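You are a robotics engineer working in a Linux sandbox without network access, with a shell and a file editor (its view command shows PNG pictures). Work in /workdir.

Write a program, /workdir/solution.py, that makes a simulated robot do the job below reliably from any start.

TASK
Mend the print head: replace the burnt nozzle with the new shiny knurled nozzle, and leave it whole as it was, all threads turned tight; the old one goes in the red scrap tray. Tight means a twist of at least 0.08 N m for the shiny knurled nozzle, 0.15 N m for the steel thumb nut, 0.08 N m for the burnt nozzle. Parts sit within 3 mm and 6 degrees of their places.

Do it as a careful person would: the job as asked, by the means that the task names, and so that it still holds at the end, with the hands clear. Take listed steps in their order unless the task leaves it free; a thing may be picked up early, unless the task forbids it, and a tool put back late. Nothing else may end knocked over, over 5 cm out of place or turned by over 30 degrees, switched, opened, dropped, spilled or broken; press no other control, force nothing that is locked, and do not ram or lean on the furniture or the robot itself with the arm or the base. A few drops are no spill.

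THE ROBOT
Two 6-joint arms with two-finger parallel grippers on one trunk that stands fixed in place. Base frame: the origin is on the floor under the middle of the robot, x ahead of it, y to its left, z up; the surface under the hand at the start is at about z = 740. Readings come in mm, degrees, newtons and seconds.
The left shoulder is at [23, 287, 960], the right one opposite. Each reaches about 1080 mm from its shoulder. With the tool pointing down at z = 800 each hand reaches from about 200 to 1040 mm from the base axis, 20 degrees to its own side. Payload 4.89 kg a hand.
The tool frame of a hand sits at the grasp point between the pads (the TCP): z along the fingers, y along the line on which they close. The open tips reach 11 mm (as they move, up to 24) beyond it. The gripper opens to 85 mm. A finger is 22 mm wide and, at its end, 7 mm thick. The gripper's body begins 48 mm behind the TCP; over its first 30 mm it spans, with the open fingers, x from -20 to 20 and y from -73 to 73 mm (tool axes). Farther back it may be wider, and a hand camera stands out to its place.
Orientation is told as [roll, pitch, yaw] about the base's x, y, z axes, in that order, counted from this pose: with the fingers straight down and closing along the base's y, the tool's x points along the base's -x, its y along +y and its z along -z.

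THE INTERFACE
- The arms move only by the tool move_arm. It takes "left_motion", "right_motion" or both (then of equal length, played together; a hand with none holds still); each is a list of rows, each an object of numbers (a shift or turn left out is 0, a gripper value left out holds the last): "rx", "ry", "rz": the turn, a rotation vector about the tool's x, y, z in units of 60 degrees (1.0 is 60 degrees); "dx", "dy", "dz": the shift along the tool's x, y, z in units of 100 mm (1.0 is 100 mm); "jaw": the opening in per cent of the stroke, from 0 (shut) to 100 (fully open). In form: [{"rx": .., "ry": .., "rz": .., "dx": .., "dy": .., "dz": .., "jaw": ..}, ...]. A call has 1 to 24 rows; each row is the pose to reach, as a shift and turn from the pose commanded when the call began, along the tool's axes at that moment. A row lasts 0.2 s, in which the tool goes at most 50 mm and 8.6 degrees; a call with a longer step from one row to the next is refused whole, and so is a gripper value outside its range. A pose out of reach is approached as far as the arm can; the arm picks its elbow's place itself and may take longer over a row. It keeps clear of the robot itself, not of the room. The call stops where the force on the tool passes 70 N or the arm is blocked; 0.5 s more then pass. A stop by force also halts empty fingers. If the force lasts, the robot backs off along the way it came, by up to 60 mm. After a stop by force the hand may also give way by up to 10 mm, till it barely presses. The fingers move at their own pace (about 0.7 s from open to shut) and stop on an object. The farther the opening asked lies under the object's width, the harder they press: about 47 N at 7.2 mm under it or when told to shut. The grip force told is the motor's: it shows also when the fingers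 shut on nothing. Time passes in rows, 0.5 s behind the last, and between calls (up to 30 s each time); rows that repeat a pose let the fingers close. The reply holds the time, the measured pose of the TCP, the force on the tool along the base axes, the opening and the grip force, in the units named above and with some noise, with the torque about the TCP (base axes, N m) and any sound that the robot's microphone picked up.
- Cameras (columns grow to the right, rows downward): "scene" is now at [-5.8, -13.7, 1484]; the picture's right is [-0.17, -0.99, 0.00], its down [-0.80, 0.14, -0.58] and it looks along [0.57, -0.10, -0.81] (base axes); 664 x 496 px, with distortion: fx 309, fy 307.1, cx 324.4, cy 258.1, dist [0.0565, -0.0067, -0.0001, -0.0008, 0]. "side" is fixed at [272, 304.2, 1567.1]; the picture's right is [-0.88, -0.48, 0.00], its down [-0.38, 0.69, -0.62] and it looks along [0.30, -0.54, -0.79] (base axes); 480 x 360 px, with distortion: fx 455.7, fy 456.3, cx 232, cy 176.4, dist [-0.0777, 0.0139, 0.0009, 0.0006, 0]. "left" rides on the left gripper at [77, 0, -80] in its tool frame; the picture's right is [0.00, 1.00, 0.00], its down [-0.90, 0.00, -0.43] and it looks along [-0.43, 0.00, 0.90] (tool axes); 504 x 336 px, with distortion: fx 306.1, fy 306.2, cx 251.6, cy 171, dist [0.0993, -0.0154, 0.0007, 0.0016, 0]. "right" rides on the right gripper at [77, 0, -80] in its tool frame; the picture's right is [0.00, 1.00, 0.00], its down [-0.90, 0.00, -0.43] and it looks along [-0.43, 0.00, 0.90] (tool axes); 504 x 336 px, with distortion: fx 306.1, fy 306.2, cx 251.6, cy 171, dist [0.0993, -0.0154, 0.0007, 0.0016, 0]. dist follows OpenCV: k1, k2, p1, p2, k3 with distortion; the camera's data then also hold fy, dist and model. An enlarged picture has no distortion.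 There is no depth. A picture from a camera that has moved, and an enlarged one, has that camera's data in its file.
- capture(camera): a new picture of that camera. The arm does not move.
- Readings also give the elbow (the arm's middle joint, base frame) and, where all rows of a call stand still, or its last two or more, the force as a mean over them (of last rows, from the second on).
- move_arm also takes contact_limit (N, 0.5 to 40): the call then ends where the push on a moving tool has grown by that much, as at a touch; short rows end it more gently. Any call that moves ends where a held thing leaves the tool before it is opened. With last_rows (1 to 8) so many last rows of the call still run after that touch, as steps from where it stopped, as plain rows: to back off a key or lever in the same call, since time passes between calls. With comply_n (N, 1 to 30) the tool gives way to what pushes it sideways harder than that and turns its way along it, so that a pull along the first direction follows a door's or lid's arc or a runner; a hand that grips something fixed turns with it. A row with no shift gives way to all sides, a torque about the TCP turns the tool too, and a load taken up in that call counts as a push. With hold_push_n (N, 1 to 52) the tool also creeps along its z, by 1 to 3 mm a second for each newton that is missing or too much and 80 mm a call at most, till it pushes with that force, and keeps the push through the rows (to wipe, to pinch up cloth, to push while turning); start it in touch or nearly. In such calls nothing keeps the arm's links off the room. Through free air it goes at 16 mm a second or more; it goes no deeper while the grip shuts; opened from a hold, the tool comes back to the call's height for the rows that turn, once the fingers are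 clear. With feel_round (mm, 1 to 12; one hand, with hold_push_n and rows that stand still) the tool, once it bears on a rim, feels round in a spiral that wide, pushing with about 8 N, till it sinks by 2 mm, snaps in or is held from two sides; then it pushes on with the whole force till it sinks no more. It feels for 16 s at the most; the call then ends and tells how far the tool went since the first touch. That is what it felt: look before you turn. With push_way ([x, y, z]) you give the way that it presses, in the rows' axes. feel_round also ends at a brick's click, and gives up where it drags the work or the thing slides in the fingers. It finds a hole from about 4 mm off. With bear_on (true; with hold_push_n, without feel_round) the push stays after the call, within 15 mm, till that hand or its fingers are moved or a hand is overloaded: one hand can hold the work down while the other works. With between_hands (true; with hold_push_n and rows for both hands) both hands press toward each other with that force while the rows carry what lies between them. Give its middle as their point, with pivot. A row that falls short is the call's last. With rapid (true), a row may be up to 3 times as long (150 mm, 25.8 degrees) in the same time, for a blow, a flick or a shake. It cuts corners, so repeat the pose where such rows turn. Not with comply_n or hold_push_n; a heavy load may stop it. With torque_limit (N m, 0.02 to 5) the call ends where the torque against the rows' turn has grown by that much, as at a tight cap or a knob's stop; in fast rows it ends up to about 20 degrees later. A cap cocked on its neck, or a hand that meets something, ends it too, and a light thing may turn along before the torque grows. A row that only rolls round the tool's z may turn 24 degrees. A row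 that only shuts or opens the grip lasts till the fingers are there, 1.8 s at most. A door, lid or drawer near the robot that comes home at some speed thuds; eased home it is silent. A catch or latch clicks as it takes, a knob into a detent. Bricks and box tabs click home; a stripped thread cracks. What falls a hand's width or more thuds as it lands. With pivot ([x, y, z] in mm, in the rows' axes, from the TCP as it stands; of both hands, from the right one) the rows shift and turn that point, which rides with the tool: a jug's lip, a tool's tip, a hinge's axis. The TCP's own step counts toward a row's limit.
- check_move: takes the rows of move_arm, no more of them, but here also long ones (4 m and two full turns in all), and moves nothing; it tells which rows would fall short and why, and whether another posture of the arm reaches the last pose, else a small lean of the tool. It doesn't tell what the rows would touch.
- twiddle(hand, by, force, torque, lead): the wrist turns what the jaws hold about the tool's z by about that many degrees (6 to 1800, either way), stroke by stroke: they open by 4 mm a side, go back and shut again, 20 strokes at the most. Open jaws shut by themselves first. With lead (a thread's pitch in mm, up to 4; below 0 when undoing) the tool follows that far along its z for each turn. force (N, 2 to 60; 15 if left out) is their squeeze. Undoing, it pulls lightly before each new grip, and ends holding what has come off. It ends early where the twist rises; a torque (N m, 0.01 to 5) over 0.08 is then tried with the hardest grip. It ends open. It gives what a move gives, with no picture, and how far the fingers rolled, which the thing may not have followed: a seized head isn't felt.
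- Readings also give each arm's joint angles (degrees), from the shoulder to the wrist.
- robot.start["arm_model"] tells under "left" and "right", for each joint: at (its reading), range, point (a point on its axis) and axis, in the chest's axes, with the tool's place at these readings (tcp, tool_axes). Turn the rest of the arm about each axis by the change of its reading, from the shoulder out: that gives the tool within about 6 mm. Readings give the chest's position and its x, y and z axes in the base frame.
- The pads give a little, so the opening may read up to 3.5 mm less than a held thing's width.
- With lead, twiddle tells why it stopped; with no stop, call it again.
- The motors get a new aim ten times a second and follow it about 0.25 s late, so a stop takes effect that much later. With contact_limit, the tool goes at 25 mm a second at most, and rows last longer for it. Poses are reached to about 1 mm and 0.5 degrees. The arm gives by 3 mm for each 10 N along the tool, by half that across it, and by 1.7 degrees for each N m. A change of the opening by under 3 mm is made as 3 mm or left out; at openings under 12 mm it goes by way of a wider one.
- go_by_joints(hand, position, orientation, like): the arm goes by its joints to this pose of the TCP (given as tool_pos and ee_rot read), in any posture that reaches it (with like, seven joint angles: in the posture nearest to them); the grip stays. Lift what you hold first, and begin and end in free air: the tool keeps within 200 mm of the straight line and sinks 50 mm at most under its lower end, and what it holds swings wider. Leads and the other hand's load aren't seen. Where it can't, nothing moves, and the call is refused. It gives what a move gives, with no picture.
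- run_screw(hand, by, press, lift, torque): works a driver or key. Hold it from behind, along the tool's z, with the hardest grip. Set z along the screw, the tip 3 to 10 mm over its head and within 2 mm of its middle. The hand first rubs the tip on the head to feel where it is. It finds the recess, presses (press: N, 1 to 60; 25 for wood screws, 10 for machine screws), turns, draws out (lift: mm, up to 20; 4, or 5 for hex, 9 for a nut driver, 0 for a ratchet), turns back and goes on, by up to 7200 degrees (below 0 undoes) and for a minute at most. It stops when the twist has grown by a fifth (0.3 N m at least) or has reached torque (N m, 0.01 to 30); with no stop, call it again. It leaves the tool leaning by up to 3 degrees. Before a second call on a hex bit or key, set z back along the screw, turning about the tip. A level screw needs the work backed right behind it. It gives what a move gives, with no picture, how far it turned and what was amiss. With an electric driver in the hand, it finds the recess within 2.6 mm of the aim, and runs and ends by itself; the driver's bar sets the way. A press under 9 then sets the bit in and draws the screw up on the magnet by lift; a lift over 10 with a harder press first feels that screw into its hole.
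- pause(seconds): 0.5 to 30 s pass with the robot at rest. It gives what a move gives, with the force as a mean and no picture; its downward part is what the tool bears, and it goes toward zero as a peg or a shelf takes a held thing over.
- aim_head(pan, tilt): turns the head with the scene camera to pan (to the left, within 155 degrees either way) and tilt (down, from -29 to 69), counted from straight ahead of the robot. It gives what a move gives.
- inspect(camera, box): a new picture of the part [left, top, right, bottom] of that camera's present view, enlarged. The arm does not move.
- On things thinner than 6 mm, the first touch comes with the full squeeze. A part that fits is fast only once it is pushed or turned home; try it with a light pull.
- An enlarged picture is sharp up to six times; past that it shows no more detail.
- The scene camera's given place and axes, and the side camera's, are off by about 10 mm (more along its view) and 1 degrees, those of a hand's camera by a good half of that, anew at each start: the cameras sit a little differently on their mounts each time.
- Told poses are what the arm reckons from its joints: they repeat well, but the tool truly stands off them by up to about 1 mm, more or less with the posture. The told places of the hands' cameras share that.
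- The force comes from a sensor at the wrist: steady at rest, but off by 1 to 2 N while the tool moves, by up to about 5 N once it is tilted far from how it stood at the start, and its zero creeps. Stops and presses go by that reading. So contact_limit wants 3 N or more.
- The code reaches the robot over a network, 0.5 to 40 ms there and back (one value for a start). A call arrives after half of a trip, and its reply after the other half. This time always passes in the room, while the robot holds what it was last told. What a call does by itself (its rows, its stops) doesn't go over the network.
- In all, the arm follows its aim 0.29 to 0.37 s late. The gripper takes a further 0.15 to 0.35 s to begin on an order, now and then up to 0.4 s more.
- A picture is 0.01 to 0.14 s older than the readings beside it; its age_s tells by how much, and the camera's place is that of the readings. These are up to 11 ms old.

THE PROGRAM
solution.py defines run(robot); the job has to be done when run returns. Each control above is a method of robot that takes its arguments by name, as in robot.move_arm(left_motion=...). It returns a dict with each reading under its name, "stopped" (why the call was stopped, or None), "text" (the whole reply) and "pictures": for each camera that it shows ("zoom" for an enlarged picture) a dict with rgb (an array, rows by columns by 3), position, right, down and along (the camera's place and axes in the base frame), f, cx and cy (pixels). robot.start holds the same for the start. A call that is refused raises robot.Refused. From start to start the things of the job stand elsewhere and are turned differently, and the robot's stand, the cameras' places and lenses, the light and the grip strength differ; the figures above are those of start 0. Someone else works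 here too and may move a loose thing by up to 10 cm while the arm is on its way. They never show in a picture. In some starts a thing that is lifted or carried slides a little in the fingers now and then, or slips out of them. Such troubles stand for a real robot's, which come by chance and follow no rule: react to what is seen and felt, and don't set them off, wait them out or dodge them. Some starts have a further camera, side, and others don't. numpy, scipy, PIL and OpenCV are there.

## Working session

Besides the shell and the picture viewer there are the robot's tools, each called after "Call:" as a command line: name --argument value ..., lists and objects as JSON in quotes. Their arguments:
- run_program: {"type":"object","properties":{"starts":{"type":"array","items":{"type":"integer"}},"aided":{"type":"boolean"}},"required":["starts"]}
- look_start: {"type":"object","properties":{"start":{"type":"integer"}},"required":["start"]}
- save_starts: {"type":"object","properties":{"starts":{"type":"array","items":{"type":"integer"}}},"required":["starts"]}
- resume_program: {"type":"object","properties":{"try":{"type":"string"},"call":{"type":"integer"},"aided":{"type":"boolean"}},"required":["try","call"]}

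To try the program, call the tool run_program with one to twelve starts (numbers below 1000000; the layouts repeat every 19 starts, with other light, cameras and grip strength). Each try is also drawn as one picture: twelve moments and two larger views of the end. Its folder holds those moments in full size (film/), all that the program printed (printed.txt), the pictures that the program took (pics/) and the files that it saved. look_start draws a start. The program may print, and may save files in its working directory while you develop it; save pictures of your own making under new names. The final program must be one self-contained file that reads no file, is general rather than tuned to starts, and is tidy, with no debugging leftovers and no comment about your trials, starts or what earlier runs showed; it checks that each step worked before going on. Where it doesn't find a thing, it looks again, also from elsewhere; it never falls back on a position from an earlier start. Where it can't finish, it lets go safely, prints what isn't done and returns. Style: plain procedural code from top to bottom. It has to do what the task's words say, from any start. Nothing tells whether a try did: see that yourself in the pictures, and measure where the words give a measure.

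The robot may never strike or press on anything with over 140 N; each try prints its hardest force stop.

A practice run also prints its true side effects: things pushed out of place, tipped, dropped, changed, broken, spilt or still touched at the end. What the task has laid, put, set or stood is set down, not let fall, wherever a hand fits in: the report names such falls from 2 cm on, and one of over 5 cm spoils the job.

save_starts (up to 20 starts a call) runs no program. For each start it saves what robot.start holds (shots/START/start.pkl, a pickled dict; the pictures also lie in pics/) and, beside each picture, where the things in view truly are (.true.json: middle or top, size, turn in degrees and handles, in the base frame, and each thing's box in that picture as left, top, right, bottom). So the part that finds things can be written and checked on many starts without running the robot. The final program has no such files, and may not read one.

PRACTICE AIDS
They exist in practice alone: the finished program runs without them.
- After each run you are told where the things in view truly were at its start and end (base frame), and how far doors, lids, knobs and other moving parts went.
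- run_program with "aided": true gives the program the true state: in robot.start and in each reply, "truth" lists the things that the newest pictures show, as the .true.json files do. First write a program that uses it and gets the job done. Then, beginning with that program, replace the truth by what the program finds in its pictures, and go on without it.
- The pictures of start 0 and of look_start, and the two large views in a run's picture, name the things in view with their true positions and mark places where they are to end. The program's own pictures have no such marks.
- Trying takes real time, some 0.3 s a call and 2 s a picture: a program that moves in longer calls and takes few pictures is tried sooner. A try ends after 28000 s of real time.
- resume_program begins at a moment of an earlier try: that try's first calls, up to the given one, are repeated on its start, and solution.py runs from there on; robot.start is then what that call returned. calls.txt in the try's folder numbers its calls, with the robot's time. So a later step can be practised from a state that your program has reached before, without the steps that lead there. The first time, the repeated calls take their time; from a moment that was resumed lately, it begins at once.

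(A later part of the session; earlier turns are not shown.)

View /workdir/m.png

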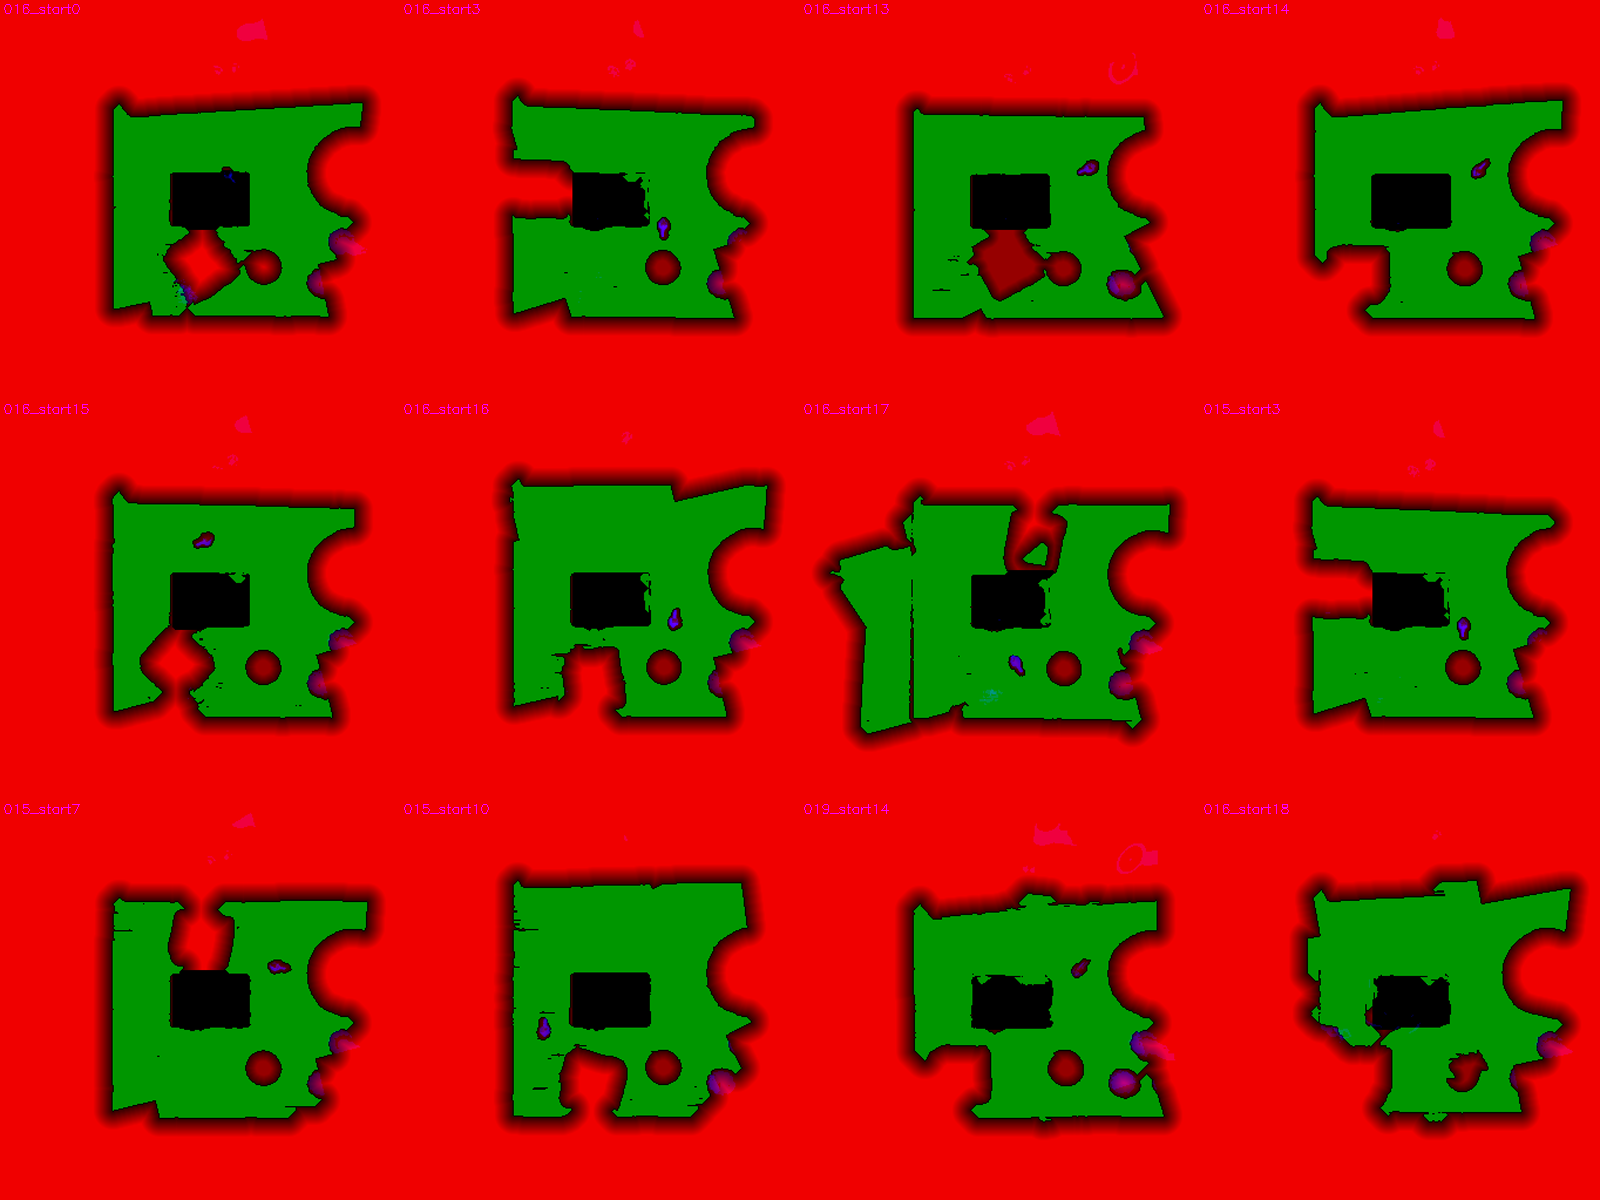

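```bash
cd /workdir; ls; wc -l p/*.py src/*.py; cat mk.sh; cat p/1_shapes.py
```

```text
__pycache__
cal0.pkl
cal1.pkl
ds.py
ds2.py
exp.py
geo.py
lib.py
log.txt
m.png
m2.py
m3.py
mk.sh
mont.py
o1.txt
o2.txt
p
pics
runs
s1.py
shots
solution.py
src
start0
t1.py
t10.py
t11.py
t12.py
t13.py
t14.py
t15.py
t16.py
t17.py
t2.py
t3.py
t4.py
t5.py
t6.py
t7.py
t8.py
tab.py
v1.py
v2.py
vm.py
  133 p/1_shapes.py
  159 p/2_vision.py
  112 p/3_arm.py
  128 p/4_map.py
  207 p/5_find.py
  184 p/6_hands.py
  176 p/7_job.py
  299 src/a1.py
   16 src/accx.py
   76 src/dev.py
   30 src/dropx.py
  156 src/fit.py
 1676 total
#!/bin/sh
# mk.sh [extra files] : build solution.py
cd /workdir; cat p/[1-9]*.py "$@" > solution.py; python3 -m py_compile solution.py && wc -l solution.py
"""Mend the print head with the left arm: nut, duct, sock and burnt nozzle off; new nozzle, sock, duct and nut on.

Lengths are in mm, angles in degrees. A pose is a pair (place, frame). The hand frame has its origin at the TCP,
x pointing away from the hand's camera, y along the closing line and z from the fingers to the wrist;
its orientation is given as angles (yaw, roll, lean).
"""
from types import SimpleNamespace

import cv2
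import numpy as np
from scipy import ndimage
from scipy.optimize import least_squares
from scipy.spatial.transform import Rotation

S = SimpleNamespace()  # what the program knows so far
UP = np.array([0., 0., 1.])
TOOL = np.diag([-1., 1., -1.])  # the tool's axes in the hand frame


class Trouble(Exception):
    """A step could not be done."""


# ---------------------------------------------------------------- geometry

def way(angle):
    return np.array([np.cos(np.radians(angle)), np.sin(np.radians(angle)), 0.])


def heading(vector):
    return np.degrees(np.arctan2(vector[1], vector[0]))


def near(angle, middle):
    return middle + (angle - middle + 180) % 360 - 180


def apart(a, b):
    """Distance as seen from above."""
    return np.linalg.norm((a - b)[..., :2], axis=-1)


def turned(rotation):
    return Rotation.from_rotvec(rotation, degrees=True).as_matrix()


def framed(yaw, roll=0, lean=0):
    return Rotation.from_euler('ZXY', [yaw, roll, lean], degrees=True).as_matrix()


def tilt_of(frame):
    return np.degrees(np.arccos(np.clip(frame[2, 2], -1, 1)))


def pitch_of(frame):
    """How far the frame's z axis is swung about y."""
    return np.degrees(np.arctan2(frame[0, 2], frame[2, 2]))


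def circle(radius, z, x=0.):
    turn = np.arange(40) * np.pi / 20
    return np.c_[x + radius * np.cos(turn), radius * np.sin(turn), np.full(40, z)]


def lathe(*profile):
    """Convex pieces of a round body, from points (radius, z) of its profile."""
    return [np.vstack([circle(*a), circle(*b)]) for a, b in zip(profile, profile[1:]) if b[1] > a[1]]


def block(x0, x1, y, z0, z1):
    return np.array([(x, side * y, z) for x in (x0, x1) for side in (-1, 1) for z in (z0, z1)], float)


def rounded(x, y, radius, z):
    """A rectangle of half-sizes x and y with round corners."""
    points = circle(radius, z)
    return points + np.sign(points + 1e-6) * [x - radius, y - radius, 0]


# ---------------------------------------------------------------- the things
# A part has its origin in the middle of the cylinder that is gripped, with z up as it sits on the head.
#   solids, rims, under: its convex pieces, and the edges that show on its top and on its underside
#   weights: how much the three tones count for its edges;  colour: bounds of its tones against the table's
#   rests: roll, lean and height of its origin for each way it can lie;  seat: that height when it is in place
#   width, opening, squeeze: the jaws on it, clear of it, and as asked to lift it;  depth: the tips past its origin
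#   rise: how high it is lifted to clear its seat;  loose: how high it may stand when put on, before it is made fast
#   tight: the twist in N m that makes its thread tight;  pose: where it was last known to be

STUD = 54.  # from the head's axis to the stud, which lies along the head's -x
NUT = SimpleNamespace(
    name='thumb nut', solids=lathe((7, -9), (7, -4.3), (10.5, -4.3), (10.5, 4.8), (9.5, 6)),
    rims=[circle(9.53, 6.1), circle(3.17, 6)], under=[circle(7, -9), circle(3.17, -9)],
    weights=(1, 1, 1), colour=[(-0.35, 0.15), (-0.3, 0.55), (-3, 3)],
    rests=[(0, 0, 9), (0, 180, 6), (0, 90, 11)], seat=88.,
    width=22.1, opening=32, squeeze=0, depth=1.5, rise=11, loose=8, tight=0.15, pose=None)
DUCT = SimpleNamespace(
    name='cooling duct',
    solids=lathe((20, -11), (20, 6.7), (17.5, 10)) + [block(-33, -15, 9, -11, 0), block(-50, -30, 9.2, -11, -6),
                                                      np.vstack([circle(11.4, z, -STUD) for z in (-11, -6)])],
    rims=[circle(13.6, 9.6), circle(3.2, -6, -STUD)], under=[circle(3.2, -11, -STUD)],
    weights=(1, 1, 0.3), colour=[(0, 0.9), (-1.5, 0.05), (-3, 3)],
    rests=[(0, 0, 11), (0, 180, 10), (90, 0, 20), (-90, 0, 20)], seat=85.,
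    width=40., opening=54, squeeze=0, depth=5., rise=33, loose=3, tight=None, pose=None)
SOCK = SimpleNamespace(
    name='silicone sock', solids=lathe((15, -12), (15, -9), (13.15, -9), (13.15, 10.5), (4.25, 13.3)),
    rims=[circle(4.25, 13.3)], under=[circle(15, -12)],
    weights=(1, 1, 0.4), colour=[(-3, -0.25), (0.25, 3), (-3, 3)],
    rests=[(0, 0, 12), (0, 180, 13.3), (0, 94, 14)], seat=90.,
    width=25.9, opening=42, squeeze=21, depth=4., rise=29, loose=8, tight=None, pose=None)
NEW = SimpleNamespace(
    name='new nozzle',
    solids=lathe((2.1, -20.5), (2.85, -19.5), (2.85, -4.5), (7.4, -4.5), (7.4, 5), (3.4, 5), (3.4, 7.9), (0.6, 12)),
    rims=[], under=[], weights=(1, 1, 0.25), colour=[(0, 0.9), (-3, -0.3), (-3, 3)],
    rests=[(0, 90, 7.3), (0, 0, 20.5)], seat=94.5,
    width=14.7, opening=26, squeeze=0, depth=3.5, rise=16, loose=8, tight=0.08, pose=None)
OLD = SimpleNamespace(**dict(vars(NEW), name='burnt nozzle', weights=(1, 1, 1),
                             colour=[(-0.3, 0.6), (-0.3, 0.5), (-4, -0.4)]))
TRAY = SimpleNamespace(
    name='scrap tray', solids=[np.vstack([rounded(36, 31, 5, -12), rounded(42.5, 37.5, 9, 11)])],
    rims=[rounded(39, 34, 6, 11)], under=[], weights=(1, 1, 0.3), colour=[(0.1, 3), (-0.15, 1), (-3, 3)],
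    rests=[(0, 0, 12)], pose=None)
PARTS = [NUT, DUCT, SOCK, OLD, NEW]

# The fixed head, with its origin on the table: plate, body, fan box, heater boss and stud.
HEAD = SimpleNamespace(solids=[block(-83, 37, 40, 0, 5), block(-66, -20, 13, 0, 74), *lathe((29, 0), (29, 74)),
                               *lathe((9.5, 74), (9.5, 90)), block(-STUD - 3, -STUD + 3, 3, 74, 90)], pose=None)
# The circles on top of the whole head, on its axis and on the stud, and all that shows of it from above.
MARKS = [SimpleNamespace(solids=[], rims=[circle(4.25, 103.4), circle(13.15, 100.5)], weights=(1, 1, 0.7)),
         SimpleNamespace(solids=[], rims=[circle(3.17, 94), circle(9.53, 94.2)], weights=(1, 1, 1))]
WHOLE = SimpleNamespace(solids=[piece + DUCT.seat * UP for piece in DUCT.solids], weights=(1, 1, 0.5),
                        rims=MARKS[0].rims + [rim - [STUD, 0, 0] for rim in MARKS[1].rims])
```

```bash
cd /workdir; cat p/2_vision.py p/3_arm.py
```

```text
# ---------------------------------------------------------------- fitting shapes to pictures

def camera_of(picture):
    """Place and axes of the camera, with the error of its mount (a shift and a turn) taken in."""
    frame = np.array([picture['right'], picture['down'], picture['along']], float)
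    return picture['position'] + S.mount_error[:3] @ frame, turned(S.mount_error[3:]) @ frame


def project(picture, points):
    eye, frame = camera_of(picture)
    seen = (points - eye) @ frame.T
    x, y = seen[..., 0] / seen[..., 2], seen[..., 1] / seen[..., 2]
    k1, k2, p1, p2, k3 = picture.get('dist', np.zeros(5))
    r2 = np.minimum(x * x + y * y, 3)
    gain = 1 + r2 * (k1 + r2 * (k2 + r2 * k3))
    u = x * gain + 2 * p1 * x * y + p2 * (r2 + 2 * x * x)
    v = y * gain + p1 * (r2 + 2 * y * y) + 2 * p2 * x * y
    return np.stack([picture['cx'] + picture['f'] * u, picture['cy'] + picture.get('fy', picture['f']) * v], -1)


def on_level(picture, pixel, z):
    """The point at height z that a pixel shows."""
    eye, frame = camera_of(picture)
    lens = np.array([[picture['f'], 0, picture['cx']], [0, picture.get('fy', picture['f']), picture['cy']], [0, 0, 1.]])
    flat = cv2.undistortPoints(np.array([[pixel]], float), lens, np.array(picture.get('dist', np.zeros(5)), float))
    ray = np.append(flat.ravel(), 1) @ frame
    return eye + ray * (z - eye[2]) / ray[2]


def pixels_per_mm(picture, place):
    eye, frame = camera_of(picture)
    return picture['f'] / ((place - eye) @ frame[2])


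def tones(picture, blur=0.7):
    """Logarithms of red to green, of blue to green, and of green."""
    level = np.log(cv2.GaussianBlur(picture['rgb'].astype(np.float32), (0, 0), blur) + 12)
    return np.dstack([level[..., 0] - level[..., 1], level[..., 2] - level[..., 1], level[..., 1]])


def slopes(picture, shape, scale, blur):
    """The change of tone per mm, along the rows and then along the columns."""
    tone = tones(picture, max(0.7, blur * scale)) * np.float32(shape.weights)
    return np.dstack(np.gradient(tone, axis=(1, 0))) * scale


def across(gradient, normals):
    return np.linalg.norm(gradient[..., :3] * normals[..., :1] + gradient[..., 3:] * normals[..., 1:], axis=-1)


def outline(picture, shape, pose):
    """Points of the shape that show as edges, and their normals in the picture."""
    place, frame = pose
    facing = (camera_of(picture)[0] - place) @ frame[:, 2] > 0
    loops = []
    for piece in shape.solids + (shape.rims if facing else shape.under):
        pixels = project(picture, place + piece @ frame.T)
        order = cv2.convexHull(pixels.astype(np.float32), returnPoints=False).ravel()
        side = np.roll(pixels[order], -1, 0) - pixels[order]
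        normal = side[:, ::-1] * [1, -1] / np.linalg.norm(side, axis=1, keepdims=True).clip(1e-9)
        loops.append((piece[order], pixels[order], normal))
    points, normals = [], []
    for i, (corners, _, normal) in enumerate(loops):
        side = np.roll(corners, -1, 0) - corners
        length = np.r_[0, np.cumsum(np.linalg.norm(side, axis=1))]
        at = np.interp(np.arange(0.3, length[-1], 0.9), length, np.arange(len(length)))
        edge = at.astype(int)
        spots = corners[edge] + side[edge] * (at - edge)[:, None]
        outside = project(picture, place + spots @ frame.T) + 1.5 * normal[edge]
        free = np.ones(len(spots), bool)
        for j, (_, other, outward) in enumerate(loops[:len(shape.solids)]):
            if j != i and i < len(shape.solids):
                free &= (outside @ outward.T - (other * outward).sum(1)).max(1) > 0
        points.append(spots[free])
        normals.append(normal[edge][free])
    return np.vstack(points), np.vstack(normals)


def search(picture, shape, poses, span):
    """The score and pose of the best match among these poses, each slid level by up to span."""
    scale = pixels_per_mm(picture, poses[0][0])
    shrink = min(1., 2.2 / scale)
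    gradient = cv2.resize(slopes(picture, shape, scale, 0.45), None, fx=shrink, fy=shrink)
    wide = int(span * scale * shrink) + 1
    answers = []
    for angle in range(0, 180, 15):
        along, other = across(gradient, way(angle)[:2]), across(gradient, way(angle + 90)[:2])
        answers.append(np.pad((along - other).clip(0) / (along + 0.12), 2 * wide + 1))
    best = (0, poses[0])
    for place, frame in poses:
        points, normals = outline(picture, shape, (place, frame))
        pixels = np.rint((project(picture, place + points @ frame.T) + 0.5) * shrink - 0.5).astype(int) + wide + 1
        total = np.zeros((2 * wide + 1, 2 * wide + 1), np.float32)
        for (u, v), normal in zip(pixels.clip(0), normals):
            window = answers[round(heading(normal) / 15) % 12][v:v + 2 * wide + 1, u:u + 2 * wide + 1]
            if window.shape == total.shape:
                total += window / len(points)
        if total.max() > best[0]:
            row, column = np.unravel_index(total.argmax(), total.shape)
            pixel = project(picture, place) + (np.array([column, row]) - wide) / shrink
            best = (total.max(), (on_level(picture, pixel, place[2]), frame))
    return best


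def edges(picture, shape, pose, span):
    """For each point of the outline: its normal, the pixel of the edge within span of it, and how clear that is."""
    scale = pixels_per_mm(picture, pose[0])
    points, normals = outline(picture, shape, pose)
    pixels = project(picture, pose[0] + points @ pose[1].T)
    steps = np.linspace(-span, span, 41)
    probes = (pixels[:, None] + normals[:, None] * steps[:, None] * scale).astype(np.float32)
    gradient = slopes(picture, shape, scale, 0.18)
    gradient = np.dstack([cv2.remap(gradient[..., k], probes, None, cv2.INTER_LINEAR) for k in range(6)])
    strength = across(gradient, normals[:, None])
    clear = (strength - across(gradient, normals[:, None, ::-1] * [1, -1])).clip(0) / (strength + 0.2)
    peak = (strength >= np.roll(strength, 1, 1)) & (strength >= np.roll(strength, -1, 1))
    peak[:, [0, -1]] = False
    best = np.arange(len(points)), (peak * clear * strength ** 0.3 * np.exp(-0.5 * (steps / span) ** 2)).argmax(1)
    return points, normals / scale, probes[best], clear[best] * peak[best]


def shifted(pose, change):
    return pose[0] + change[:3], turned(change[3:]) @ pose[1]


def misses(picture, pose, found):
    points, normals, pixels, _ = found
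    return ((project(picture, pose[0] + points @ pose[1].T) - pixels) * normals).sum(1)


def refine(pictures, shape, pose, freedom):
    """The quality (0 to 1) and pose of the closest fit; freedom holds the likely shifts and turns about x, y, z."""
    def residue(amount):
        trial = shifted(pose, amount * freedom)
        return np.concatenate([misses(picture, trial, each) for picture, each in zip(pictures, found)])

    amount = np.zeros(6)
    for span in (2., 1.2, 0.7):
        found = [edges(picture, shape, shifted(pose, amount * freedom), span) for picture in pictures]
        clear = np.concatenate([each[3] for each in found])
        amount = least_squares(lambda a: np.r_[residue(a) * clear * 4 / span, a], amount, loss='cauchy').x
    return np.mean(clear * (np.abs(residue(amount)) < 0.45)), shifted(pose, amount * freedom)


def painted(size, corners):
    """A mask of the convex hull of these pixels."""
    mask = np.zeros(size[:2], np.uint8)
    return cv2.fillConvexPoly(mask, cv2.convexHull(np.rint(corners.clip(-2000, 2000)).astype(np.int32)), 1) > 0


def silhouette(picture, solids, pose):
    return np.any([painted(picture['rgb'].shape, project(picture, pose[0] + piece @ pose[1].T)) for piece in solids], 0)


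def coloured_like(thing, tone):
    low, high = np.array(thing.colour).T + S.table_tone
    return ((low <= tone) & (tone <= high)).all(-1)


# ---------------------------------------------------------------- moving the hand

def act(control, **arguments):
    reply = getattr(S.robot, control)(**arguments)
    if 'left_tool_pos' in reply:
        S.now = reply
    return reply


def tcp():
    return np.array(S.now['left_tool_pos'], float)


def hand_frame():
    return Rotation.from_euler('xyz', S.now['left_ee_rot'], degrees=True).as_matrix()


def jaw_width():
    return S.now['left_gripper_width']


def tip_reach(width):
    """How far the finger tips lie beyond the TCP at this opening."""
    return np.interp(width, [22, 28, 35, 45, 60, 85], [23.9, 23.4, 22.8, 21.4, 18.6, 10.5])


def middle_yaw(place):
    """The yaw at which the last joint is in the middle of its range, with the hand over this place."""
    arm = place[:2] - [60, 420]
    return heading(arm) + np.degrees(np.arcsin(min(1, 134 / np.linalg.norm(arm))))


def wrist_yaw(yaw, place):
    """This yaw as the last joint can take it."""
    return near(yaw, middle_yaw(place))


def take_bearings(share=1.):
    """Bring the pose that the next rows count from toward the measured one."""
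    angles = Rotation.from_matrix(hand_frame()).as_euler('ZXY', degrees=True)
    S.aim = S.aim + share * (tcp() - S.aim)
    S.angles = S.angles + share * near(angles - S.angles, 0)


def move(place, angles=None, jaw=None, step=40, **options):
    """Go straight to a pose, by at most step mm a row. Tells whether a touch stopped it."""
    start = np.r_[S.aim, S.angles]
    change = np.r_[place, S.angles if angles is None else angles] - start
    count = int(max(np.linalg.norm(change[:3]) / step, np.linalg.norm(change[3:]) / 8)) + 1
    path = [start + change * min(1, (i + 1) / count) for i in range(count + 1)]
    grip = {} if jaw is None else {'jaw': jaw / 0.85}
    for first in range(0, len(path), 21):
        rows, base = [], framed(*S.angles) @ TOOL
        for pose in path[first:first + 21]:
            turn = Rotation.from_matrix(base.T @ framed(*pose[3:]) @ TOOL).as_rotvec(degrees=True)
            numbers = np.r_[(pose[:3] - S.aim) @ base / 100, turn / 60].tolist()
            rows.append(dict(zip(('dx', 'dy', 'dz', 'rx', 'ry', 'rz'), numbers), **grip))
        reply = act('move_arm', left_motion=rows, **options)
        S.aim, S.angles = pose[:3], pose[3:]
        if reply['stopped'] or 'out of reach' in reply['text']:
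            take_bearings()
            if 'as much as was asked' in reply['text']:
                return True
            raise Trouble(reply['stopped'] or 'a pose was out of reach')
    take_bearings(0.4)
    return False


def jaws(opening):
    act('move_arm', left_motion=[{'jaw': opening / 0.85}])


def travel(place, yaw, height=160, lean=0, jaw=None):
    """Go over a place at a safe height above the table, rising first."""
    level = S.table + max(height, 160 + abs(lean) / 2, 160 + abs(S.angles[2]) / 2)
    if S.aim[2] < level - 3:
        move(np.r_[S.aim[:2], level])
    goal = np.r_[place[:2], max(level, S.aim[2])]
    move(goal, [wrist_yaw(yaw, place), 0, lean], jaw)
    if goal[2] > level + 3:
        move(np.r_[place[:2], level])


def twist(**arguments):
    """Turn what is between the jaws, stroke by stroke. Tells why it stopped, if it did."""
    reply = act('twiddle', hand='left', **arguments)
    joints = S.now['left_joint angles']
    S.angles[0] = joints[6] - joints[0]
    take_bearings()
    return reply['stopped'] or ''


def from_hand(picture):
    """A picture of the hand's camera, placed by the tool's told pose, so that eye and fingers agree."""
    placed = {key: hand_frame() @ vector for key, vector in S.mount.items()}
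    return {**picture, **placed, 'position': tcp() + placed['position']}


def wide_picture():
    return from_hand(act('capture', camera='left')['pictures']['left'])


def close_up(place, half):
    """An enlarged picture that reaches half mm each way from this place."""
    camera = from_hand(S.camera)
    size = np.array(camera['rgb'].shape[1::-1])
    reach = np.minimum(max(28, half * pixels_per_mm(camera, place)) * np.array([1.5, 1]), size / 2)
    middle = np.clip(project(camera, place), reach, size - reach)
    box = np.r_[middle - reach, middle + reach].astype(int).tolist()
    return from_hand(act('inspect', camera='left', box=box)['pictures']['zoom'])
```

```bash
cd /workdir; cat p/4_map.py p/5_find.py
```

```text
# ---------------------------------------------------------------- the map of the table

CELL = 2.
SPAN = np.arange(-340, 341, CELL)
GRID = np.stack(np.meshgrid(SPAN, SPAN, [0.]), -1)[:, :, 0]  # the map's cells, from the foot of the head's axis


def cells():
    return HEAD.pose[0] + GRID


def footprint(points):
    return painted(GRID.shape, ((points - HEAD.pose[0])[:, :2] - SPAN[0]) / CELL)


def laid_on_table(picture, lowest_row, height):
    """The picture's tones on the map's cells; not a number where the head or the fingers hide them."""
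    tone = tones(picture, 1.)
    hidden = silhouette(picture, HEAD.solids[1:], HEAD.pose)
    for part in PARTS:
        if part.pose and on_seat(part, part.pose):
            hidden |= silhouette(picture, part.solids, part.pose)
    hidden[int(lowest_row):] = True
    tone[ndimage.binary_dilation(hidden, iterations=3, border_value=1)] = np.nan
    pixels = project(picture, cells() + height * UP).astype(np.float32)
    return cv2.remap(tone, pixels, None, cv2.INTER_LINEAR, borderValue=(np.nan,) * 3)


def map_table(views):
    """Find the bare table, the colours on it, and how high the unknown things on it may be."""
    rough = []
    for picture, lowest_row in views:
        red, blue, level = np.moveaxis(laid_on_table(picture, lowest_row, 0), 2, 0)
        even = ndimage.gaussian_filter([4 * red + 2.2 * blue, 1.2 * blue, 0.8 * level], (0, 0.8, 0.8), truncate=2)
        rough.append(3 * np.linalg.norm(np.gradient(even, axis=(1, 2)), axis=(0, 1)))
    rough = np.ma.masked_invalid(rough)
    smooth = np.ma.median(rough, 0).filled(1) < 0.21
    labels = ndimage.label(CELL * ndimage.distance_transform_edt(smooth & (rough.max(0).filled(1) < 0.27)) > 12)[0]
    core = np.isin(labels, labels[apart(GRID, 0 * UP) < 100]) & (labels > 0)
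    if not core.any():
        raise Trouble('no bare table is in sight')
    S.bare = ndimage.binary_dilation(core, iterations=14, mask=smooth)
    S.colours = np.array([laid_on_table(*view, 8) for view in views])
    if S.first_bare is None:
        S.first_bare, S.table_tone = S.bare, np.nanmedian(S.colours[:, S.bare], (0, 1))
    depth = CELL * ndimage.distance_transform_edt(~S.bare)
    islands = ndimage.binary_fill_holes(S.bare)
    S.clutter = np.minimum(18 + 3 * depth, np.where(islands, 75, 270)) * (depth > CELL)
    for thing in [HEAD, TRAY] + PARTS:
        if thing.pose:
            explain(thing)


def survey(centre):
    """Map the table from four pictures taken high over a place."""
    views = []
    for yaw in sorted((-135, -45, 45, 135), reverse=bool(S.angles[0] > middle_yaw(centre))):
        yaw += middle_yaw(centre)
        travel(centre + 30 * way(yaw), yaw, 300, jaw=None if S.held else 85)
        picture = wide_picture()
        tips = tcp() + hand_frame() @ [-13, 0, -tip_reach(jaw_width()) - (15 if S.held else 0)]
        views.append((picture, project(picture, tips)[1]))
    map_table(views)


def explain(thing):
    """Take a known thing out of the clutter, whose heights are only guessed."""
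    place, frame = thing.pose
    covered = np.any([footprint(place + piece @ frame.T) for piece in thing.solids], 0)
    S.clutter[ndimage.distance_transform_edt(~covered) * CELL < 12] = 0


def heights(without):
    """How high things stand on each cell, leaving one thing out."""
    height = S.clutter.copy()
    for thing in [TRAY, HEAD] + PARTS:
        if thing.pose and thing is not without:
            place, frame = thing.pose
            for piece in thing.solids:
                points = place + piece @ frame.T
                height = np.maximum(height, footprint(points) * (points[:, 2].max() - S.table))
            if thing is TRAY:
                height[footprint(place + TRAY.rims[0] @ frame.T)] = 4
    return height


def obstacles(height, place):
    """Points that fill what stands around a place."""
    tops = (cells() + height[..., None] * UP)[::2, ::2]
    tops = tops[(tops[..., 2] > S.table) & (apart(tops, place) < 190)]
    points = np.vstack([tops - down * UP for down in range(0, 120, 15)])
    return points[points[:, 2] > S.table]


def clearance(points, place, angles, opening):
    """The least gap between the hand at this pose and these points or, behind its fingers, the table."""
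    half, frame = opening / 2, framed(*angles)
    boxes = [(-11, 11, half + 8, -24, -5), (-13, 13, half + 15, -5, 4), (-14, 14, half + 22, 4, 13),
             (-20, 20, half + 32, 13, 32), (-20, 20, 67, 32, 82), (-45, 45, 45, 82, 300), (-102, -20, 25, 58, 110)]
    local = (points - place) @ frame
    gap = min((place + block(*box) @ frame.T)[:, 2].min() for box in boxes[3:]) - S.table
    for x0, x1, y, z0, z1 in boxes:
        out = np.abs(local - [(x0 + x1) / 2, 0, (z0 + z1) / 2]) - [(x1 - x0) / 2, y, (z1 - z0) / 2]
        gap = (np.linalg.norm(out.clip(0), axis=1) + out.max(1).clip(None, 0)).min(initial=gap)
    return gap


def free_spot(part, lean):
    """A roomy place on the table near the head, and the yaw at which to set the held part down there."""
    height = heights(part)
    room = CELL * ndimage.distance_transform_edt(height == 0)
    distance = apart(GRID, 0 * UP)
    options = []
    for yaw in range(0, 360, 30):
        fit = room
        if part is DUCT:
            tab = framed(yaw, 0, lean) @ S.held[1] @ [-STUD, 0, 0]
            fit = np.minimum(room, 8 + ndimage.shift(room, -tab[1::-1] / CELL, order=0))
        outward = GRID @ way(yaw) * (1 if lean > 0 else -1) / distance.clip(1)
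        score = fit.clip(0, 50) - 0.05 * distance + 4 * outward - 100 * (distance < 90)
        place = cells().reshape(-1, 3)[score.argmax()]
        hand = place + 10 * UP - framed(yaw, 0, lean) @ S.held[0]
        gap = clearance(obstacles(height, place), hand, (yaw, 0, lean), part.opening)
        options.append((score.max() + min(gap, 15) - 0.02 * abs(wrist_yaw(yaw, place) - S.angles[0]), yaw, place))
    _, yaw, place = max(options, key=lambda option: option[0])
    return place, yaw


# ---------------------------------------------------------------- finding the head

def head_sightings(picture):
    """Places where the picture shows a small round blue patch; those near the robot and next to orange come first."""
    red, blue, _ = np.moveaxis(tones(picture, 0.6), 2, 0)
    blueness = blue - red
    labels, count = ndimage.label(blueness > np.maximum(0.25, 0.3 * ndimage.maximum_filter(blueness, 9)))
    found = []
    for label in range(1, count + 1):
        pixels = np.argwhere(labels == label)[:, ::-1]
        place = on_level(picture, pixels.mean(0), S.table + 100)
        scale, size = pixels_per_mm(picture, place), np.ptp(pixels, axis=0).max() + 1
        in_reach = 350 < place[0] < 850 and -300 < place[1] < 500
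        if in_reach and 14 * scale < size < 48 * scale and len(pixels) > 0.25 * size ** 2:
            around = ndimage.binary_dilation(labels == label, iterations=int(8 * scale) + 2)
            orange = np.percentile(-blueness[around], 90)
            found.append((apart(place, 0 * UP) - 400 * min(orange, 0.8), place))
    return [place for _, place in sorted(found, key=lambda each: each[0])]


def outlooks():
    """Wide pictures of the table, from ever new places."""
    yield act('capture', camera='scene')['pictures']['scene']
    for place in np.array([(500, 200), (700, 200), (700, -100), (500, -100)], float):
        travel(place, 0, 380)
        yield wide_picture()
    for pan in (25, -25):
        act('aim_head', pan=pan, tilt=50)
        yield act('capture', camera='scene')['pictures']['scene']


def find_head():
    """Find the head and the way its duct points, from a height that clears all that is on the table."""
    for outlook in outlooks():
        for guess in head_sightings(outlook)[:3]:
            travel(guess, S.angles[0], 340, jaw=85)
            for place in head_sightings(wide_picture()):
                if apart(place, guess) < 70:
                    picture = close_up(place, 75)
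                    poses = [(np.r_[place[:2], S.table], framed(yaw)) for yaw in range(0, 360, 3)]
                    foot, frame = search(picture, WHOLE, poses, 10)[1]
                    poses = [(foot + z * UP, framed(yaw) @ frame) for yaw in range(-6, 7) for z in range(-20, 21, 5)]
                    score, (foot, frame) = search(picture, WHOLE, poses, 10)
                    if score > 0.36:
                        HEAD.pose = np.r_[foot[:2], S.table], frame
                        return
    raise Trouble('the print head is not in sight')


def calibrate(pictures):
    """Fit the error of the camera's mount and the head's pose to pictures of the circles on the head's top."""
    def mark_poses(unknowns):
        S.mount_error = unknowns[:6]
        HEAD.pose = np.r_[unknowns[6:8], S.table], framed(unknowns[8])
        return [(HEAD.pose[0] + HEAD.pose[1] @ [x, 0, 0], np.eye(3)) for x in (0, -STUD)]

    def solve(unknowns, errors):
        def residue(trial):
            return np.concatenate(errors(mark_poses(trial)) + [trial[:3] / 5, trial[3:6] / 0.6])
        return least_squares(residue, unknowns, loss='cauchy').x

    unknowns = np.r_[S.mount_error, HEAD.pose[0][:2], heading(HEAD.pose[1][:, 0])]
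    pairs = [(picture, k) for picture in pictures for k in (0, 1)]
    top = 97 * UP
    holes = [SimpleNamespace(**dict(vars(mark), rims=[rim - top for rim in mark.rims])) for mark in MARKS]
    poses = mark_poses(unknowns)
    seen = [project(picture, search(picture, holes[k], [(poses[k][0] + top, np.eye(3))], 14)[1][0])
            for picture, k in pairs]
    unknowns = solve(unknowns, lambda poses: [(project(picture, poses[k][0] + top) - pixel) / 2
                                              for (picture, k), pixel in zip(pairs, seen)])
    for span in (1.2, 0.8, 0.6):
        poses = mark_poses(unknowns)
        found = [edges(picture, holes[k], (poses[k][0] + top, np.eye(3)), span) for picture, k in pairs]
        unknowns = solve(unknowns, lambda poses: [misses(picture, (poses[k][0] + top, np.eye(3)), each) * each[3] / 0.15
                                                  for (picture, k), each in zip(pairs, found)])
    poses = mark_poses(unknowns)
    errors = [misses(picture, (poses[k][0] + top, np.eye(3)), each) for (picture, k), each in zip(pairs, found)]
    if np.median(np.abs(np.concatenate(errors))) > 0.2:
        raise Trouble('the pictures of the head do not agree')


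def measure_head():
    """Measure the head from eight sides and by a touch on its nut, and map the table around it."""
    S.mount_error = np.zeros(6)
    find_head()
    pictures = []
    middle = HEAD.pose[0] + HEAD.pose[1] @ [-STUD / 2, 0, 95]
    for turn, side in ((135, 50), (45, -50), (-45, 50), (-135, -50)):
        yaw = middle_yaw(middle) + turn
        travel(middle + side * way(yaw + 90), yaw, 270)
        pictures.append(close_up(middle, 50))
    calibrate(pictures)
    for turn, x in ((-90, 0), (-90, -STUD), (90, -STUD), (90, 0)):
        yaw = heading(HEAD.pose[1][:, 0]) + turn
        travel(HEAD.pose[0] + HEAD.pose[1] @ [x, 0, 0] + 12 * way(yaw), yaw)
        move(np.r_[S.aim[:2], S.table + 150])
        pictures.append(close_up(middle, 45))
    calibrate(pictures)
    nut_top = seat_of(NUT)[0] + (6 + tip_reach(0)) * UP
    travel(nut_top, S.angles[0], jaw=0)
    move(nut_top + 15 * UP)
    if not move(nut_top - 15 * UP, step=1.5, contact_limit=4):
        raise Trouble('the nut was not felt')
    S.table += tcp()[2] - nut_top[2] + 0.2
    calibrate(pictures)
    for part in (NUT, DUCT, SOCK, OLD):
        part.pose = seat_of(part)
    survey(HEAD.pose[0])


# ---------------------------------------------------------------- finding loose things

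def seat_of(part):
    place, frame = HEAD.pose
    return place + frame @ [-STUD if part is NUT else 0, 0, part.seat], frame


def on_seat(part, pose):
    """Whether it stands on its own place on the head, be it loosely."""
    seat = seat_of(part)[0]
    return apart(pose[0], seat) < 3 and -4 < pose[0][2] - seat[2] < 13 and tilt_of(pose[1]) < 15


def bounds(thing, pose):
    """Middle and radius of a ball around it."""
    points = np.vstack(thing.solids)
    middle = (points.min(0) + points.max(0)) / 2
    return pose[0] + pose[1] @ middle, np.linalg.norm(points - middle, axis=1).max()


def examine(thing, place):
    """Look from two sides at a place on the surface under it. Gives the thing's pose if it is there."""
    radius = bounds(thing, (place, np.eye(3)))[1]
    height = max(160, place[2] - S.table + 110, 4 * radius)
    facing = heading(place - HEAD.pose[0]) + (180 if apart(place, HEAD.pose[0]) < 110 else 0)
    yaws = sorted((facing - 45, facing + 45), key=lambda yaw: abs(wrist_yaw(yaw, place) - S.angles[0]))
    travel(place, yaws[0], height, jaw=None if S.held else 85)
    first = close_up(place + 10 * UP, radius + 22)
    matches = []
    for roll, lean, level in thing.rests:
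        round_top = thing not in (DUCT, TRAY) and lean % 180 == 0
        frames = [framed(yaw, roll, lean) for yaw in range(0, 1 if round_top else 180 if thing is TRAY else 360, 8)]
        poses = [(np.r_[(place - bounds(thing, (0, frame))[0])[:2], place[2] + level], frame) for frame in frames]
        score, pose = search(first, thing, poses, 24)
        inside = tones(first)[silhouette(first, thing.solids, pose)]
        if score > 0.2 and np.sum(coloured_like(thing, inside)) > 0.35 * len(inside):
            matches.append((score, pose))
    if not matches:
        return None
    top_score, pose = max(matches, key=lambda match: match[0])
    travel(bounds(thing, pose)[0], yaws[1], height)
    second = close_up(bounds(thing, pose)[0], radius + 15)
    fits = []
    for score, (spot, frame) in matches:
        if score > 0.6 * top_score:
            eyes = camera_of(first)[0], camera_of(second)[0]
            rays = np.c_[spot - eyes[0], eyes[1] - search(second, thing, [(spot, frame)], 12)[1][0]]
            crossing = eyes[0] + rays[:, 0] * np.linalg.lstsq(rays, eyes[1] - eyes[0], rcond=None)[0][0]
            fits.append(refine([first, second], thing, (crossing, frame), [2, 2, 2, 3, 3, 6]))
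    quality, pose = max(fits, key=lambda fit: fit[0])
    return pose if quality > 0.3 else None


def likely_places(thing):
    """Places on the map where a lone patch of the thing's colour and size stands out, the likeliest first."""
    size = np.sqrt(footprint(HEAD.pose[0] + np.vstack(thing.solids) @ framed(0, *thing.rests[0][:2]).T).sum())
    seen = np.isfinite(S.colours[..., 0]).sum(0).clip(1)
    patch = ndimage.gaussian_filter(coloured_like(thing, S.colours).sum(0) / seen * ~S.bare, size / 3)
    found = []
    for cell in np.argwhere((patch == ndimage.maximum_filter(patch, int(size) + 4)) & (patch > 0.05)):
        place = cells()[tuple(cell)]
        distance = apart(cells(), place) / (CELL * size)
        lone = np.mean(S.clutter[(distance > 1) & (distance < 1.5)] == 0)
        new = S.first_bare[distance < 0.5].mean()
        taken = [other.pose[0] for other in PARTS if other.pose and other is not thing] + S.wrong_places
        if lone > 0.1 and all(apart(place, other) > 14 for other in taken):
            found.append((patch[tuple(cell)] * lone ** 2 * (1 + 3 * new), place))
    return [place for _, place in sorted(found, key=lambda each: -each[0])]


def places_to_look(thing):
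    """Where it was last, then where new surveys of an ever wider part of the table suggest, and on the head."""
    if thing.pose:
        lowest = min((thing.pose[0] + piece @ thing.pose[1].T)[:, 2].min() for piece in thing.solids)
        yield np.r_[bounds(thing, thing.pose)[0][:2], lowest]
    else:
        yield from likely_places(thing)[:2]
    for shift in ((0, 0), (0, -150), (-100, 70), (100, 70)):
        survey(HEAD.pose[0] + np.r_[shift, 0])
        yield from likely_places(thing)[:4]
        if shift == (0, 0) and thing.pose and thing is not TRAY:
            yield from (HEAD.pose[0] + HEAD.pose[1] @ [x, 0, 80] for x in (0, -30, -STUD))
            yield from (HEAD.pose[0] + HEAD.pose[1] @ [x, y, 5] for x in (-60, 10) for y in (-35, 35))
            if TRAY.pose:
                yield TRAY.pose[0] - 8 * UP


def locate(thing):
    for place in places_to_look(thing):
        pose = examine(thing, place)
        if pose:
            thing.pose = pose
            explain(thing)
            return pose
    raise Trouble(f'the {thing.name} is not in sight')
```

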